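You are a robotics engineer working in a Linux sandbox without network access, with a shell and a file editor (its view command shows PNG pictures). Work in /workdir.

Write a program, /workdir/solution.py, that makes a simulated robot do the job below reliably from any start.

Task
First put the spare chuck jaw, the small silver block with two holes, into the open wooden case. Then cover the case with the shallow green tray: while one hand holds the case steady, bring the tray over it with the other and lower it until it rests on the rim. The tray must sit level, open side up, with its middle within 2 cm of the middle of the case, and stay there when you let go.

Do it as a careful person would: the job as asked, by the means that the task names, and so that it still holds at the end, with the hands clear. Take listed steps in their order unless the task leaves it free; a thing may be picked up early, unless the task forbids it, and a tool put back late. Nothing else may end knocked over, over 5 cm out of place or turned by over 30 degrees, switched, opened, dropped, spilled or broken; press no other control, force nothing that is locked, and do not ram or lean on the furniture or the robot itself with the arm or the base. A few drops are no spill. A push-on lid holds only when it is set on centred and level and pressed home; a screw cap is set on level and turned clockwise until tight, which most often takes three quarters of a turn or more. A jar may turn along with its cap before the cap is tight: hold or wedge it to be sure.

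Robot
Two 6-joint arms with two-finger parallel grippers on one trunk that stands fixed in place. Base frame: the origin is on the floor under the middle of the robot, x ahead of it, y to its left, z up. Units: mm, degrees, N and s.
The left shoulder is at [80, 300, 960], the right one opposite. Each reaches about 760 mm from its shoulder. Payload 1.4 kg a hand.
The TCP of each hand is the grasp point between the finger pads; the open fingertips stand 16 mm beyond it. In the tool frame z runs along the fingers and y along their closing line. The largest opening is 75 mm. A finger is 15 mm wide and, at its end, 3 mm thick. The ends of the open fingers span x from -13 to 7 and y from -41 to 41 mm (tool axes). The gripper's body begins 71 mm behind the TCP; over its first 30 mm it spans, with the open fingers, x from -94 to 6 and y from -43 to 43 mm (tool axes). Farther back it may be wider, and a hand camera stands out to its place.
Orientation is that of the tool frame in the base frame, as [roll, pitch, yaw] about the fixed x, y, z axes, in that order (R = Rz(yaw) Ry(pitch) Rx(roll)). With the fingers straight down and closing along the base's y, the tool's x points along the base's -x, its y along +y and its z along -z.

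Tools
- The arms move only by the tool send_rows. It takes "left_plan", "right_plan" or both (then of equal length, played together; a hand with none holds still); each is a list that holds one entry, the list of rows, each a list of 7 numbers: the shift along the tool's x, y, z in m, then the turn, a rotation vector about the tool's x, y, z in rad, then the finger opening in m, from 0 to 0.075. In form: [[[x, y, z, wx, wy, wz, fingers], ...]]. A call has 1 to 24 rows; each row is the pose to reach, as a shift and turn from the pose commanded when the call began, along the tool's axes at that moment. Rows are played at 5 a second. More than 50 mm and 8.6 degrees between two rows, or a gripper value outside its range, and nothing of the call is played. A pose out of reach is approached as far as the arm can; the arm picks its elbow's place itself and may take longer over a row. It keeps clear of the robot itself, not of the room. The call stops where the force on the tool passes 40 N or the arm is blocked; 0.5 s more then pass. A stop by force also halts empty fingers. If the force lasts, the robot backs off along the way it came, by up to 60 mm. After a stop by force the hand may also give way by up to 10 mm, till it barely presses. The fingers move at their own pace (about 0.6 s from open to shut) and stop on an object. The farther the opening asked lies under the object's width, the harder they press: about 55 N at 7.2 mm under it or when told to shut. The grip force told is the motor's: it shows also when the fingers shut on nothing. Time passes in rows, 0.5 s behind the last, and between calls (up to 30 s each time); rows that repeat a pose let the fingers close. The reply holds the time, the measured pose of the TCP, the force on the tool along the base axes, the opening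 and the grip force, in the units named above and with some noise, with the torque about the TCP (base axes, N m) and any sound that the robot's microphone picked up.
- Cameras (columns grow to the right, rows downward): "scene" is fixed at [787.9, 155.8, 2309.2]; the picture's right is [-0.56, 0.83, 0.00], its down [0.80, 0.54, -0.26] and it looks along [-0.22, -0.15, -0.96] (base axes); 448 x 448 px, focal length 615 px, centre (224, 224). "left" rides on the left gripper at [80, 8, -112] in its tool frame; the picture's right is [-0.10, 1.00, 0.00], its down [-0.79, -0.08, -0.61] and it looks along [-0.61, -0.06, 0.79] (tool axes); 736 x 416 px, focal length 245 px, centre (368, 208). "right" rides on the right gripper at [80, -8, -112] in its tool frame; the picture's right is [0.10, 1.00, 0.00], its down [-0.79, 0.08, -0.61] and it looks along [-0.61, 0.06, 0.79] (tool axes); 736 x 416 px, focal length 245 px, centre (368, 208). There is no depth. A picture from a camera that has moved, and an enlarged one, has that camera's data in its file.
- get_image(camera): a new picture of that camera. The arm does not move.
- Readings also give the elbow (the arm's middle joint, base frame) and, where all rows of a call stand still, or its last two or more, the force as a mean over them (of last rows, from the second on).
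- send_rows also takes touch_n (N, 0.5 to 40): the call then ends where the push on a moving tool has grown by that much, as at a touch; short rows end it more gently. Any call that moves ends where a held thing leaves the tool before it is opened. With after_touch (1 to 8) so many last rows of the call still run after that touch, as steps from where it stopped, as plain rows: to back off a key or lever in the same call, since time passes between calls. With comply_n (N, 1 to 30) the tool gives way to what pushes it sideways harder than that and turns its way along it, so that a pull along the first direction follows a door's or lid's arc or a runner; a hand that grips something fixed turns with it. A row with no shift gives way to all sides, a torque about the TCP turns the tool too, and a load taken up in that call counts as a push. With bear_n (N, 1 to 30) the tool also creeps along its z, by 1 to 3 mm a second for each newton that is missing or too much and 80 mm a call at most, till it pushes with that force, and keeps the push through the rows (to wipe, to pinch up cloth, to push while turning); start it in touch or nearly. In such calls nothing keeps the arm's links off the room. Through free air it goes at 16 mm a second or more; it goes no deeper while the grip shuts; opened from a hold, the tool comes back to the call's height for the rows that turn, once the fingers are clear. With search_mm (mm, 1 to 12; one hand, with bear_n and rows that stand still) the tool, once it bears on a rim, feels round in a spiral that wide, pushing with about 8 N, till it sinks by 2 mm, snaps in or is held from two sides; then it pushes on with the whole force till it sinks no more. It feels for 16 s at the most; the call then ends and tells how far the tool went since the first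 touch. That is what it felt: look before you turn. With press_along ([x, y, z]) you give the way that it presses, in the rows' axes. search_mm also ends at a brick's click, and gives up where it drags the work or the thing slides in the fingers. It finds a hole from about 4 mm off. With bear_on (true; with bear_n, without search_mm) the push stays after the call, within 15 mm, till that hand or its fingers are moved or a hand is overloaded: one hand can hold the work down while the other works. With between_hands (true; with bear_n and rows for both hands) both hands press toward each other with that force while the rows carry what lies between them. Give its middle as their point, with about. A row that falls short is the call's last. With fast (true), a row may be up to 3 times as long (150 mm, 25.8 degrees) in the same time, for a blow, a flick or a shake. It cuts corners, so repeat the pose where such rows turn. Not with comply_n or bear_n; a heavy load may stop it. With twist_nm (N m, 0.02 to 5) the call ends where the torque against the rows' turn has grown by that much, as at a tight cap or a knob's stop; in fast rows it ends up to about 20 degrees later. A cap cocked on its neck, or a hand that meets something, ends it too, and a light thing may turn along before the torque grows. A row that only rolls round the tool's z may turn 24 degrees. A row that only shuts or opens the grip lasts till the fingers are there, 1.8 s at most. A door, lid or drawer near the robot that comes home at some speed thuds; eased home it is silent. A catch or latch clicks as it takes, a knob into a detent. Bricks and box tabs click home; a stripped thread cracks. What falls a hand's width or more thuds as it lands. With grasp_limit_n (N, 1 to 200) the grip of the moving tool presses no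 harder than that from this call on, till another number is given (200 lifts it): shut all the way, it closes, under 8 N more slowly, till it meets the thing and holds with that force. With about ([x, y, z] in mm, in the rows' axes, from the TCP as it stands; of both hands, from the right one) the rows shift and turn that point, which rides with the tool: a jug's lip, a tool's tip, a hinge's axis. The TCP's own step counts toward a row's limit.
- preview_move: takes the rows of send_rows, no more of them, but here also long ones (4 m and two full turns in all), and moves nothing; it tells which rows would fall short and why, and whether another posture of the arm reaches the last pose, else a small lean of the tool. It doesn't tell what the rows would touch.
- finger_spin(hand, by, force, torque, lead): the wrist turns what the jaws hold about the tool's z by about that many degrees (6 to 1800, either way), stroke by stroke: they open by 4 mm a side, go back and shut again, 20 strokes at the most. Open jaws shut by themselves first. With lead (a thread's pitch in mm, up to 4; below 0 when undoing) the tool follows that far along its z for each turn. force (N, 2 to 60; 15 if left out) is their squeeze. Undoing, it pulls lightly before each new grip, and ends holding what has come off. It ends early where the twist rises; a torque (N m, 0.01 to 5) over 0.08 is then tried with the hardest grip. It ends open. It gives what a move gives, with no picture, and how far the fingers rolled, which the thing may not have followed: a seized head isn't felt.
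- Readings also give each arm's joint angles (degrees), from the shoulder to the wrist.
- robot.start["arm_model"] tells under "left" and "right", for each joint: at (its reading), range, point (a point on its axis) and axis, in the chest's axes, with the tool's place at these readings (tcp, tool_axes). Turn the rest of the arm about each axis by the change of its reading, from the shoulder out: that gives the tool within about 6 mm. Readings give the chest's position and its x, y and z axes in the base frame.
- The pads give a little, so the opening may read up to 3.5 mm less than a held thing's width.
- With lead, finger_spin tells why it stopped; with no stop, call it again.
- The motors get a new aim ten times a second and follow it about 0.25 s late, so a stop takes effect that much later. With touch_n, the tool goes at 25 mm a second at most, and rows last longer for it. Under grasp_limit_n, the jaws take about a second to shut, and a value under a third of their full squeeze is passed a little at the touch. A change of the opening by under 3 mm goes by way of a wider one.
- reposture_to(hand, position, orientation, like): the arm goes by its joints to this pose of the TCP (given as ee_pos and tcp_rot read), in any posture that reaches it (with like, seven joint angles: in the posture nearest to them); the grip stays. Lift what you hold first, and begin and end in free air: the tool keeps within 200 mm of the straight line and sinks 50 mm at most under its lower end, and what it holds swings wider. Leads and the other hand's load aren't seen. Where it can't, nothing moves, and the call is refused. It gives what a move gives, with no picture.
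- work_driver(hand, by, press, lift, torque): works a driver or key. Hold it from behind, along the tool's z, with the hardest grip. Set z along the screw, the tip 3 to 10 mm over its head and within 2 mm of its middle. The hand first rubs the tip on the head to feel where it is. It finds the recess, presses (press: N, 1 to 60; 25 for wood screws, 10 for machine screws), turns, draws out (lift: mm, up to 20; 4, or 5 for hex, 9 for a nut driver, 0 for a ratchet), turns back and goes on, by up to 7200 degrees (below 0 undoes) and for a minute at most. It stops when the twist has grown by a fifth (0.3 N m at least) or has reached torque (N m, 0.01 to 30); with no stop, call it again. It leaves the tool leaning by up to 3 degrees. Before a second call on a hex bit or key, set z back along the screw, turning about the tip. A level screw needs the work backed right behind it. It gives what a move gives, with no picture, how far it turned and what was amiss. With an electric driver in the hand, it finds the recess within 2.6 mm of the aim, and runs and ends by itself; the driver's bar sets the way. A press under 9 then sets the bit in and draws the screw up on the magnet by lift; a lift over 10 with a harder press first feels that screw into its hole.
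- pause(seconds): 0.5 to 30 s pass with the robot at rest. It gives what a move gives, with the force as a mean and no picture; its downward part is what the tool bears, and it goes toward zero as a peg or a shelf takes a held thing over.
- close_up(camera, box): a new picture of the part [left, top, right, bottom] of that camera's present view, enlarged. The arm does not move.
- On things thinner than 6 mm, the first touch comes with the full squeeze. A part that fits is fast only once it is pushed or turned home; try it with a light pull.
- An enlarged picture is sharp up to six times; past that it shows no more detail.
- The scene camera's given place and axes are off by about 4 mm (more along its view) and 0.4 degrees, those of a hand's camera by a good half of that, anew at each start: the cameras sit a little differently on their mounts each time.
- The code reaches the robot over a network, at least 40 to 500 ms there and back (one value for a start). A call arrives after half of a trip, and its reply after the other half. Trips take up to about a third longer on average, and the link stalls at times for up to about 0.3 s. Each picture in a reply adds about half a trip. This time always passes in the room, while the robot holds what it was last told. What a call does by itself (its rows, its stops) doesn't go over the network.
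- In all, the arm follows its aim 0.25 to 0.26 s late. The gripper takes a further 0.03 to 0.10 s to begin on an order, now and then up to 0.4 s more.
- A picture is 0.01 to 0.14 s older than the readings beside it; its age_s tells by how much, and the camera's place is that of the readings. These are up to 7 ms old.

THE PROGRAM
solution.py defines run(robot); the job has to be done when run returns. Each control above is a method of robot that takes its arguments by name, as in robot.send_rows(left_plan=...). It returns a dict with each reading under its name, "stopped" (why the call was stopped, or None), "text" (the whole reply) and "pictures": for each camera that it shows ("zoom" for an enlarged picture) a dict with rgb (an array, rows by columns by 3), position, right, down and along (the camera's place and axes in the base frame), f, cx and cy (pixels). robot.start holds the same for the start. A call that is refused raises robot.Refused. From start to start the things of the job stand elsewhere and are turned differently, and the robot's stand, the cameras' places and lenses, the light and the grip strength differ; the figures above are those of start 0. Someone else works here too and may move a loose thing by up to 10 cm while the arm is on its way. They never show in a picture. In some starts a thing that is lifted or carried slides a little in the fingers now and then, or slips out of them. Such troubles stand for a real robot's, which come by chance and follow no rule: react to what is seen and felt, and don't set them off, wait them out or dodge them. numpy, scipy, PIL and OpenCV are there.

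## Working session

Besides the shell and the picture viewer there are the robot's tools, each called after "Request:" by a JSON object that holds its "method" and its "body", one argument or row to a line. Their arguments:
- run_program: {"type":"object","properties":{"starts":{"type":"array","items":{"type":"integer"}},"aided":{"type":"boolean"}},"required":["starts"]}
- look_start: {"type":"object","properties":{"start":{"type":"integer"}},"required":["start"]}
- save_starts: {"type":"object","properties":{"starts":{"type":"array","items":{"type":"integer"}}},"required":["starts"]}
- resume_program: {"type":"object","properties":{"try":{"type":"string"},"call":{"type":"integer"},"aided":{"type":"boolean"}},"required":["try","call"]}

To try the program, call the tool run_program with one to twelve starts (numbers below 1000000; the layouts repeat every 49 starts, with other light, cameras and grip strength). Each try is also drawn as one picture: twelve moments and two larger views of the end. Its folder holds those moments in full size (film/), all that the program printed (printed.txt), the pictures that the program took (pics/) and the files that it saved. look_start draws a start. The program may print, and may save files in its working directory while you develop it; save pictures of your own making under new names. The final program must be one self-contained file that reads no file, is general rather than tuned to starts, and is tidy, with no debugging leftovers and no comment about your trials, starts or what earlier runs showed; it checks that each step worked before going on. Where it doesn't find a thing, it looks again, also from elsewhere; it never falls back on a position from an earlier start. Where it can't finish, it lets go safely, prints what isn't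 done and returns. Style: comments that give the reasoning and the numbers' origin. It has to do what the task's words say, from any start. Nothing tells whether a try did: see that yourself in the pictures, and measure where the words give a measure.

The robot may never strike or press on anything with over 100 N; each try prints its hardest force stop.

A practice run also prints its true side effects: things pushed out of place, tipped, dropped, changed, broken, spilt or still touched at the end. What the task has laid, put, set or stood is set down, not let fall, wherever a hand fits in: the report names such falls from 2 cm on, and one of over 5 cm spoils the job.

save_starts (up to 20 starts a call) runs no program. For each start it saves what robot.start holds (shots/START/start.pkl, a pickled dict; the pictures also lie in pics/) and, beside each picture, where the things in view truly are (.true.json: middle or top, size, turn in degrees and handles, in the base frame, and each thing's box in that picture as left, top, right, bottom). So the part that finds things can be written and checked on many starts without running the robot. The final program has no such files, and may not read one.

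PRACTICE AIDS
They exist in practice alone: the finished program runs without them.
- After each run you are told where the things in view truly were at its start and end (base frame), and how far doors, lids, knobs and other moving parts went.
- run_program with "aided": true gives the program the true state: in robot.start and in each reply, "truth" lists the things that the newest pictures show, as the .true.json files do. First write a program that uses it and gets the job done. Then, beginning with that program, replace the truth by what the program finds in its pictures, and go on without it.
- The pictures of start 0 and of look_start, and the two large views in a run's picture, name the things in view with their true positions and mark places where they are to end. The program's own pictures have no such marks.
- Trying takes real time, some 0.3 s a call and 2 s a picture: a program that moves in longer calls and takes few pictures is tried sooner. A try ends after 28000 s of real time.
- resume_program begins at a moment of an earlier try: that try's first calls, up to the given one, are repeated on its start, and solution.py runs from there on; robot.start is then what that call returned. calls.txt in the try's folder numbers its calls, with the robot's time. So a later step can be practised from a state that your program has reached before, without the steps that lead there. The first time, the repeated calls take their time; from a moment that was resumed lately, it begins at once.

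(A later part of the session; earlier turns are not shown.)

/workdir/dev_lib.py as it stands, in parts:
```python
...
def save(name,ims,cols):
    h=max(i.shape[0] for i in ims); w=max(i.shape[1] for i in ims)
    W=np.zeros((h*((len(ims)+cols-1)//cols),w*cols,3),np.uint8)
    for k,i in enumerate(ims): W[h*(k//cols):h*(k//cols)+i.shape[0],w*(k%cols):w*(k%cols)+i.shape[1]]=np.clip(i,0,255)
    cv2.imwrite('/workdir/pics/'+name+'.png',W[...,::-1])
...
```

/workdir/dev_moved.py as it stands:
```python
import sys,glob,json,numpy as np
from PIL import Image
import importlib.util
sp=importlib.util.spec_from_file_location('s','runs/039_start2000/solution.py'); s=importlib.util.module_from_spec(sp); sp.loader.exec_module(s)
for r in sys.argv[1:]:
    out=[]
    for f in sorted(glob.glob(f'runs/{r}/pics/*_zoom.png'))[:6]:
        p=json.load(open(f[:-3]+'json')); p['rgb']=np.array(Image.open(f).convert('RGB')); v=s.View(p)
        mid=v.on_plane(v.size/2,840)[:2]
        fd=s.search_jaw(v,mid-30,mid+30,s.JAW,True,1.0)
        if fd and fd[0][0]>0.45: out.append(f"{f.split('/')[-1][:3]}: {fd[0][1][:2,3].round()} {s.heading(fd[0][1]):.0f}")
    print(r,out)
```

View /workdir/pics/s2040.png

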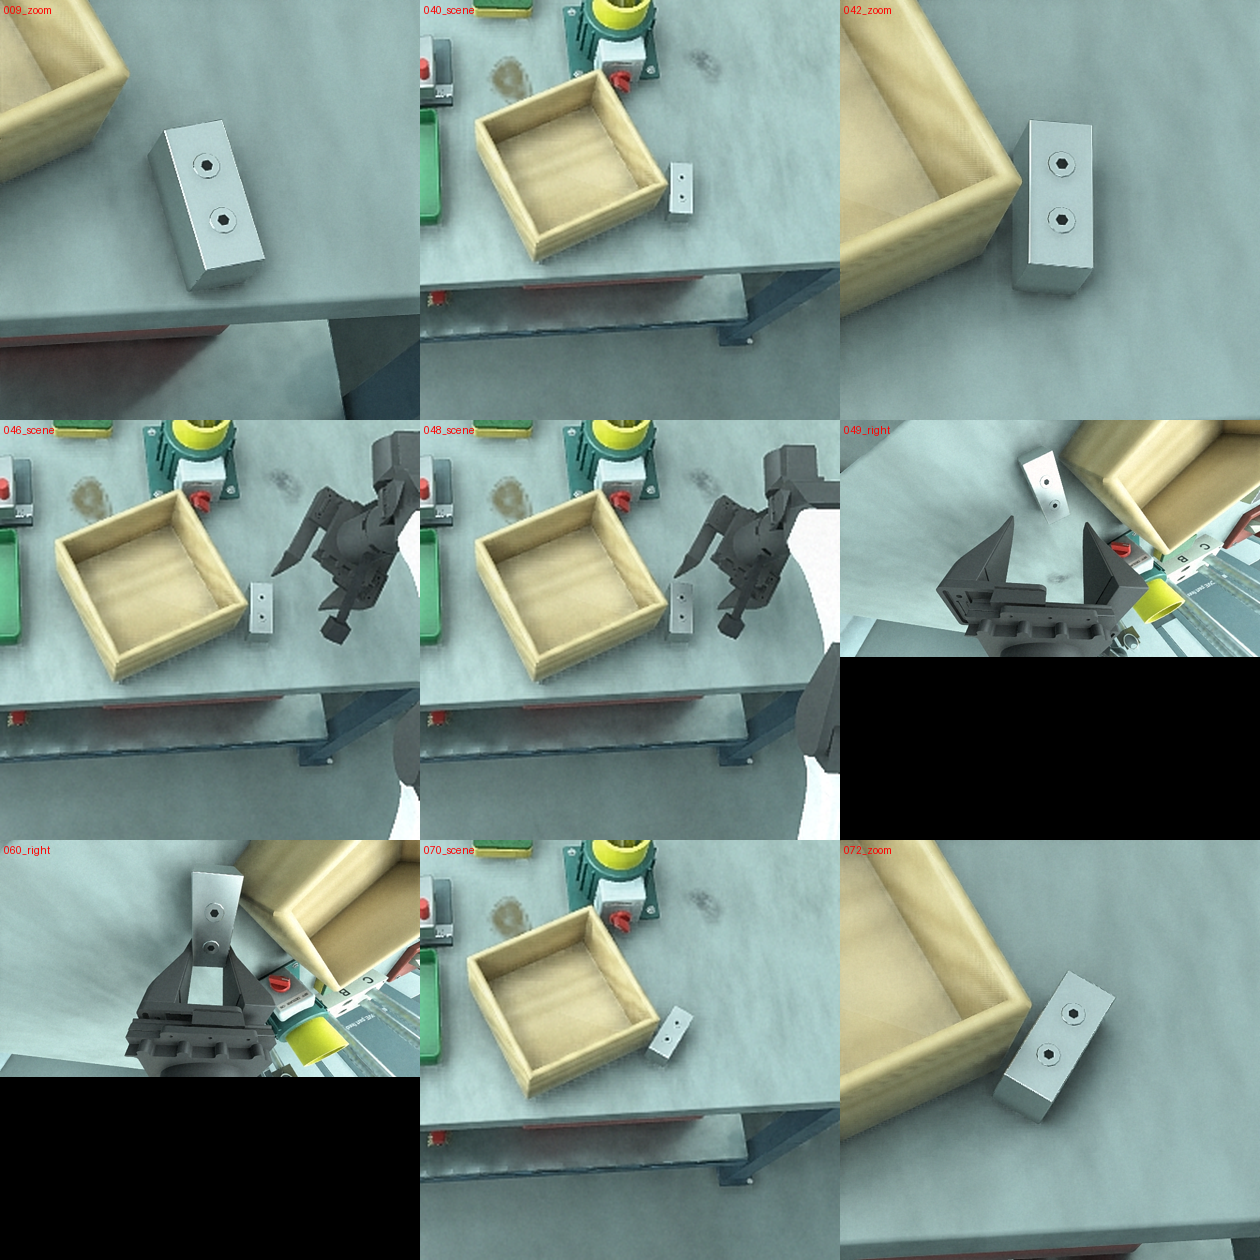

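View /workdir/runs/044_start2042/film.png

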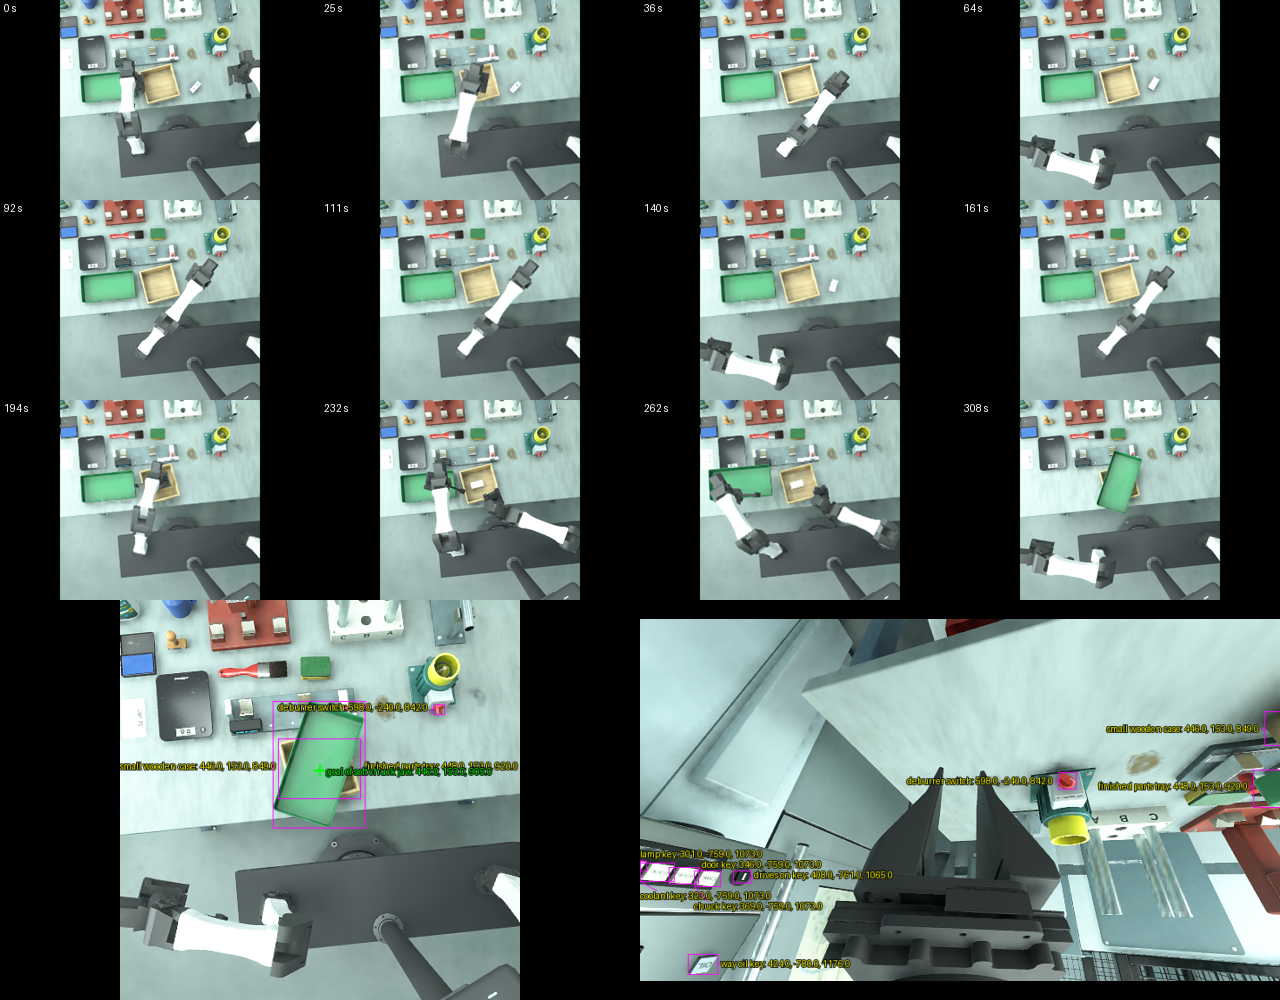

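View /workdir/runs/044_start2037/film.png

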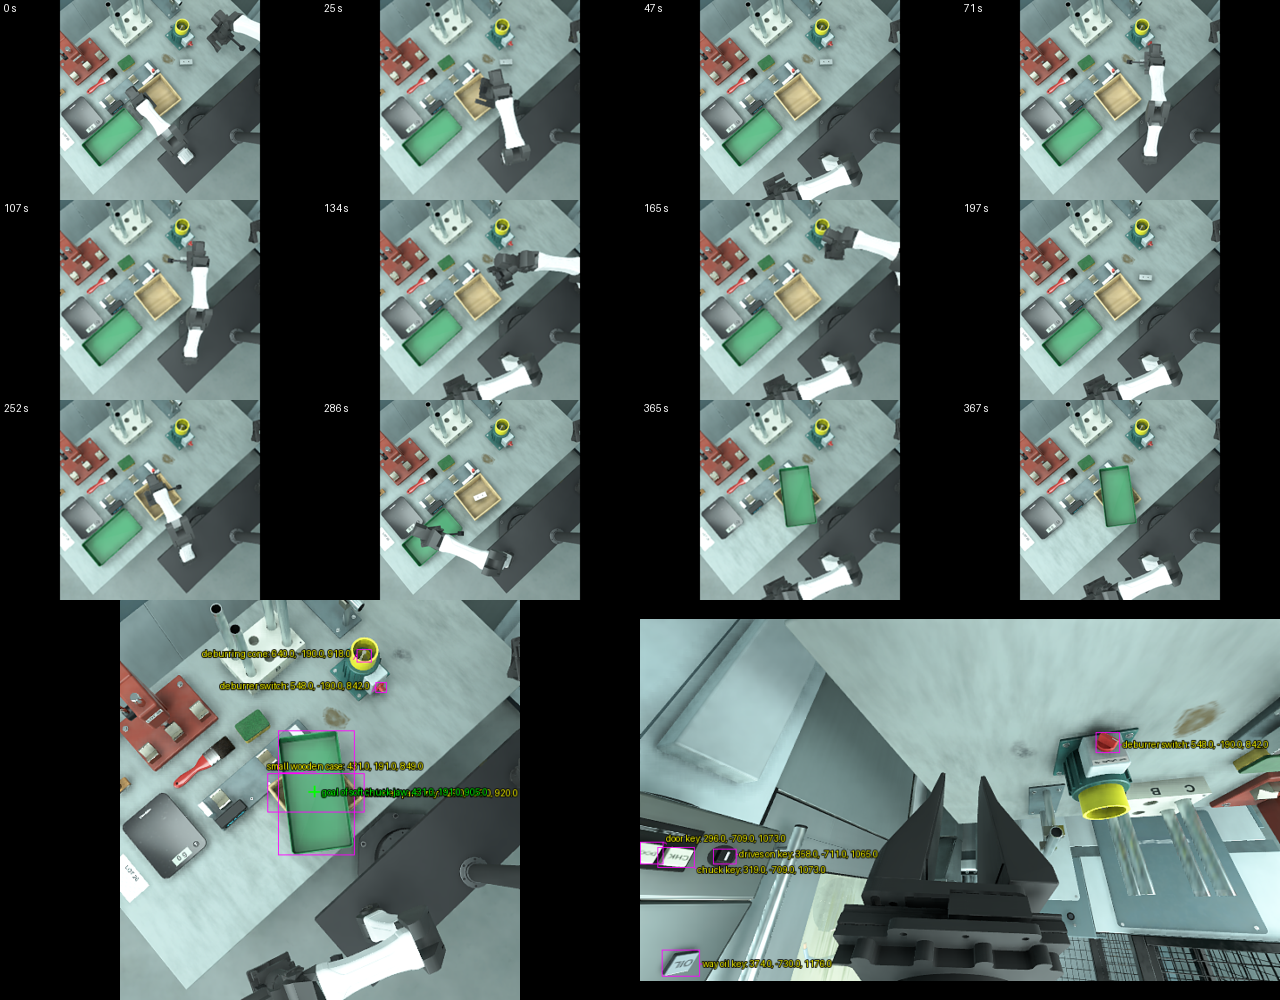

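```bash
cd /workdir && for r in runs/042_* runs/043_* runs/044_*; do cmp -s solution.py $r/solution.py && s=same || s=DIFFERENT; echo "$r $s | $(tr '\n' '|' < $r/printed.txt)"; done; echo; grep -nE "open\(|pickle|np\.load|imread|imwrite|\.save\(|truth|DEBUG|TODO" solution.py; grep -niE "trial|earlier run|start [0-9]|practice|tuned" solution.py; grep -nE "^(import|from) " solution.py; wc -l solution.py; python3 -m py_compile solution.py && echo compiles
```

```text
runs/042_start2012 same | Done: the jaw is in the case and the tray rests on the rim, 5 mm from the middle.|
runs/042_start2013 same | Done: the jaw is in the case and the tray rests on the rim, 1 mm from the middle.|
runs/042_start2014 same | Done: the jaw is in the case and the tray rests on the rim, 8 mm from the middle.|
runs/042_start2015 same | Done: the jaw is in the case and the tray rests on the rim, 3 mm from the middle.|
runs/042_start2016 same | Setback: the right hand does not see the jaw where it was.|Done: the jaw is in the case and the tray rests on the rim, 5 mm from the middle.|
runs/042_start2017 same | Done: the jaw is in the case and the tray rests on the rim, 1 mm from the middle.|
runs/042_start2018 same | Done: the jaw is in the case and the tray rests on the rim, 4 mm from the middle.|
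runs/042_start2019 same | Setback: the case has been moved.|Done: the jaw is in the case and the tray rests on the rim, 5 mm from the middle.|
runs/042_start2020 same | Done: the jaw is in the case and the tray rests on the rim, 5 mm from the middle.|
runs/042_start2021 same | Setback: the left hand does not see the jaw where it was.|Done: the jaw is in the case and the tray rests on the rim, 6 mm from the middle.|
runs/042_start2022 same | Done: the jaw is in the case and the tray rests on the rim, 3 mm from the middle.|
runs/042_start2023 same | Done: the jaw is in the case and the tray rests on the rim, 1 mm from the middle.|
runs/043_start2024 same | Done: the jaw is in the case and the tray rests on the rim, 4 mm from the middle.|
runs/043_start2025 same | Setback: the tray has been moved.|Done: the jaw is in the case and the tray rests on the rim, 3 mm from the middle.|
runs/043_start2026 same | Done: the jaw is in the case and the tray rests on the rim, 3 mm from the middle.|
runs/043_start2027 same | Setback: the right hand does not see the jaw where it was.|Done: the jaw is in the case and the tray rests on the rim, 3 mm from the middle.|
runs/043_start2028 same | Setback: the jaw has slipped out of the right hand.|Done: the jaw is in the case and the tray rests on the rim, 4 mm from the middle.|
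runs/043_start2029 same | Setback: the left hand does not see the jaw where it was.|Done: the jaw is in the case and the tray rests on the rim, 4 mm from the middle.|
runs/043_start2030 same | Done: the jaw is in the case and the tray rests on the rim, 1 mm from the middle.|
runs/043_start2031 same | Done: the jaw is in the case and the tray rests on the rim, 3 mm from the middle.|
runs/043_start2032 same | Setback: the right hand does not see the jaw where it was.|Done: the jaw is in the case and the tray rests on the rim, 1 mm from the middle.|
runs/043_start2033 same | Setback: the jaw has slid in the fingers.|Done: the jaw is in the case and the tray rests on the rim, 2 mm from the middle.|
runs/043_start2034 same | Done: the jaw is in the case and the tray rests on the rim, 3 mm from the middle.|
runs/043_start2035 same | Done: the jaw is in the case and the tray rests on the rim, 3 mm from the middle.|
runs/044_start2036 same | Setback: the tray has been moved.|Done: the jaw is in the case and the tray rests on the rim, 1 mm from the middle.|
runs/044_start2037 same | Setback: the left hand does not see the jaw where it was.|Setback: the left hand does not see its load.|Done: the jaw is in the case and the tray rests on the rim, 4 mm from the middle.|
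runs/044_start2038 same | Setback: the left hand does not see the jaw where it was.|Done: the jaw is in the case and the tray rests on the rim, 1 mm from the middle.|
runs/044_start2039 same | Done: the jaw is in the case and the tray rests on the rim, 4 mm from the middle.|
runs/044_start2040 same | Setback: the jaw has slipped out of the right hand.|Setback: the jaw has slipped out of the right hand.|Setback: the jaw has slipped out of the right hand.|Done: the jaw is in the case and the tray rests on the rim, 6 mm from the middle.|
runs/044_start2041 same | Setback: the tray has been moved.|Done: the jaw is in the case and the tray rests on the rim, 1 mm from the middle.|
runs/044_start2042 same | Setback: the jaw has slipped out of the left hand.|Setback: the jaw has slipped out of the left hand.|Done: the jaw is in the case and the tray rests on the rim, 1 mm from the middle.|
runs/044_start2043 same | Setback: the right hand does not see the jaw where it was.|Done: the jaw is in the case and the tray rests on the rim, 1 mm from the middle.|
runs/044_start2044 same | Done: the jaw is in the case and the tray rests on the rim, 2 mm from the middle.|
runs/044_start2045 same | Done: the jaw is in the case and the tray rests on the rim, 3 mm from the middle.|
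runs/044_start2046 same | Done: the jaw is in the case and the tray rests on the rim, 1 mm from the middle.|
runs/044_start2047 same | Setback: the left hand does not see the jaw where it was.|Setback: the right hand does not see the jaw where it was.|Done: the jaw is in the case and the tray rests on the rim, 6 mm from the middle.|

10:import collections
11:import contextlib
12:import copy
13:import functools
14:import itertools
16:import cv2
17:import numpy as np
18:from scipy.spatial.transform import Rotation
1899 solution.py
compiles
```

```bash
cd /workdir && ls runs/044_start2037/pics | grep png | head -40; sed -n 1,75p runs/044_start2037/calls.txt | tr '\n' ';'; echo; grep -n "does not see its load" -B25 -A12 solution.py | sed -n 1,80p; python3 dev_moved.py 044_start2037 2>&1 | tail -12
```

```text
000_left.png
000_right.png
000_scene.png
006_scene.png
007_zoom.png
008_zoom.png
012_scene.png
013_left.png
016_scene.png
018_scene.png
019_left.png
024_scene.png
025_zoom.png
026_zoom.png
032_scene.png
034_scene.png
035_left.png
045_left.png
047_left.png
068_scene.png
069_zoom.png
070_zoom.png
074_scene.png
075_right.png
078_scene.png
080_scene.png
081_right.png
092_right.png
095_right.png
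097_scene.png
116_scene.png
117_zoom.png
118_zoom.png
121_scene.png
123_scene.png
124_left.png
133_left.png
135_left.png
137_scene.png
138_left.png
1 2.1 s send_rows;2 5.6 s send_rows;3 7.7 s send_rows;4 9.8 s send_rows;5 10.0 s get_image;6 11.8 s close_up;7 15.9 s close_up;8 25.1 s send_rows;9 25.3 s get_image;10 25.8 s get_image;11 33.9 s send_rows;12 34.1 s get_image;13 36.3 s send_rows;14 36.5 s get_image;15 37.0 s get_image;16 40.0 s send_rows;17 45.8 s send_rows;18 46.9 s send_rows;19 47.4 s get_image;20 50.0 s close_up;21 54.1 s close_up;22 64.7 s send_rows;23 67.0 s send_rows;24 68.2 s send_rows;25 68.3 s get_image;26 70.5 s send_rows;27 70.7 s get_image;28 71.2 s get_image;29 73.3 s send_rows;30 74.8 s send_rows;31 76.4 s send_rows;32 78.0 s send_rows;33 79.6 s send_rows;34 81.4 s send_rows;35 83.0 s send_rows;36 83.1 s get_image;37 86.1 s send_rows;38 86.3 s get_image;39 88.9 s send_rows;40 90.4 s send_rows;41 91.9 s send_rows;42 93.6 s send_rows;43 95.1 s send_rows;44 96.7 s send_rows;45 97.8 s send_rows;46 98.9 s send_rows;47 100.4 s send_rows;48 102.0 s send_rows;49 103.3 s send_rows;50 104.6 s send_rows;51 106.6 s send_rows;52 112.3 s send_rows;53 114.4 s send_rows;54 114.8 s get_image;55 117.5 s close_up;56 121.2 s close_up;57 133.9 s send_rows;58 134.1 s get_image;59 134.4 s get_image;60 145.5 s send_rows;61 145.7 s get_image;62 147.7 s send_rows;63 147.9 s get_image;64 148.4 s get_image;65 150.3 s send_rows;66 151.8 s send_rows;67 153.4 s send_rows;68 154.9 s send_rows;69 156.5 s send_rows;70 157.8 s send_rows;71 158.9 s send_rows;72 160.5 s send_rows;73 162.1 s send_rows;74 162.3 s get_image;75 165.2 s send_rows;
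1435-            poses.append(pose(hand.base + turn(UP, swing) @ [radius, 0, 80], tool(swing, 25)))
1436-        poses, in_view = np.array(poses), []
1437-        for T in poses:
1438-            view = View(self.first_picture)
1439-            view.hide(hand, T, 75, 15)
1440-            in_view.append(view.covers(points) + 0.1 - gap(T, hand.T)[0] / 20000)
1441-        merit = grade(reach(hand, poses), clearance(hand.balls(poses), self.blocks()) / 40) * hand.trust(poses)
1442-        best = poses[np.argmax(merit * in_view)]
1443-        if gap(best, hand.T)[0] > 20:
1444-            self.travel(hand, best)
1445-
1446-    def lift(self, hand, name, T):
1447-        """Take the thing at pose T off the bench, then up to where it passes over the case. If it slides
1448-        or turns in the fingers on either stretch, it is stood back for a new grasp before it can fall out."""
1449-        self.home.setdefault(name, self.at.pop(name))
1450-        hand.take_up(name, self.sizes[name], T)
1451-        grasp, low = inv(hand.load.pose), raised(hand.T, LIFT)
1452-        for top in (low, hand.overhead(low, self.hollow_blocks())):
1453-            hand.move(top)
1454-            shows = self.measure_load(hand)
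1455-            change = difference(grasp, inv(hand.load.pose))
1456-            if not shows or change[2] > SLID or np.linalg.norm(change[3:]) > 12:
1457-                if top is not low:
1458-                    hand.move(low)
1459-                self.stand(hand, T)
1460:                raise Setback(f"the {name} has slid in the fingers") if shows else hand.failure("does not see its load")
1461-
1462-    def put_down(self, hand, spot=None):
1463-        """Stand a hand's load on the bench: at this spot, or else near where it came from."""
1464-        name, held = hand.load.name, inv(hand.load.pose)
1465-        if spot is None:
1466-            merit, spot = plan_spot(hand, held, hand.load.size, self.home[name], self.blocks())
1467-            if merit <= 0:
1468-                raise Setback(f"there is no room to put the {name} down")
1469-        self.travel(hand, raised(spot @ held, LIFT))
1470-        self.stand(hand, spot)
1471-
1472-    def stand(self, hand, spot):
044_start2037 ['008: [476. -87.] 50', '026: [477. -86.] 50', '070: [487. -98.] 45']
```

```bash
cd /workdir && python3 - <<'E'
from PIL import Image, ImageDraw
d='runs/044_start2037/pics/'
names=['019_left','035_left','045_left','047_left','026_zoom','070_zoom']
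W,H=600,340
im=Image.new('RGB',(W*2,H*3))
for i,n in enumerate(names):
    a=Image.open(d+n+'.png').convert('RGB'); a.thumbnail((W,H))
    ImageDraw.Draw(a).text((4,4),n,fill=(255,0,0))
    im.paste(a,((i%2)*W,(i//2)*H))
im.save('pics/s2037.png')
E
```

```text
(no output)
```

View /workdir/pics/s2037.png

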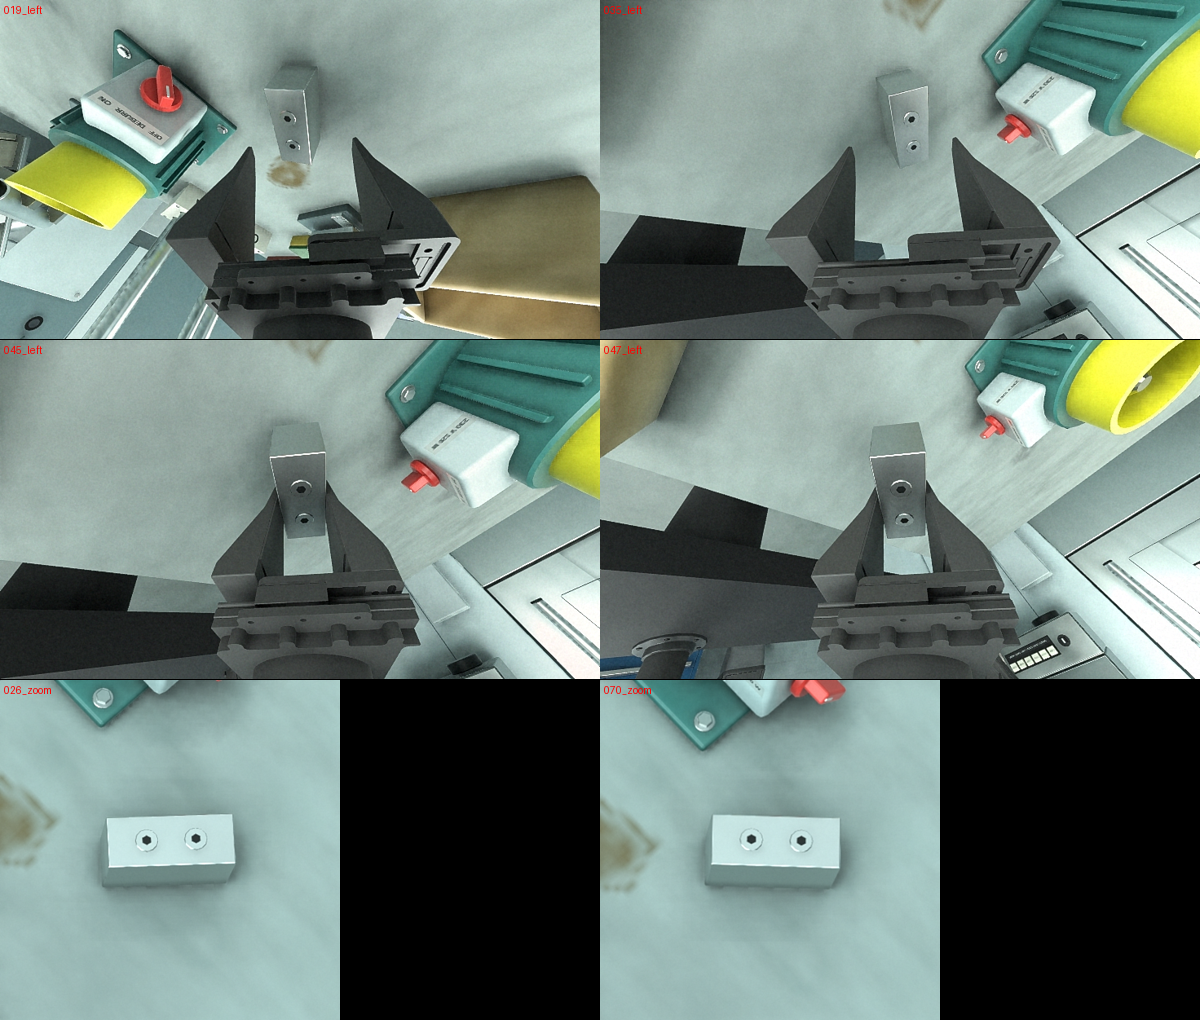

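```bash
cd /workdir && python3 dev_moved.py 042_start2016 042_start2021 043_start2027 043_start2029 043_start2032 044_start2038 044_start2043 044_start2047 2>&1 | tail -12
```

```text
042_start2016 ['008: [ 447. -248.] 170', '026: [ 358. -229.] 170']
042_start2021 ['008: [ 377. -109.] 115', '026: [ 450. -115.] 115']
043_start2027 ['008: [ 549. -124.] 170', '025: [ 480. -157.] 170']
043_start2029 ['008: [ 353. -145.] 140', '026: [ 443. -115.] 145']
043_start2032 ['008: [608. -62.] 70', '025: [677. -58.] 70']
044_start2038 ['008: [473. -86.] 10', '027: [ 404. -149.] 5']
044_start2043 ['008: [622. -53.] 85', '025: [567. -53.] 95']
044_start2047 ['008: [468. -87.] 90', '027: [530. -99.] 90', '045: [530. -99.] 90']
```

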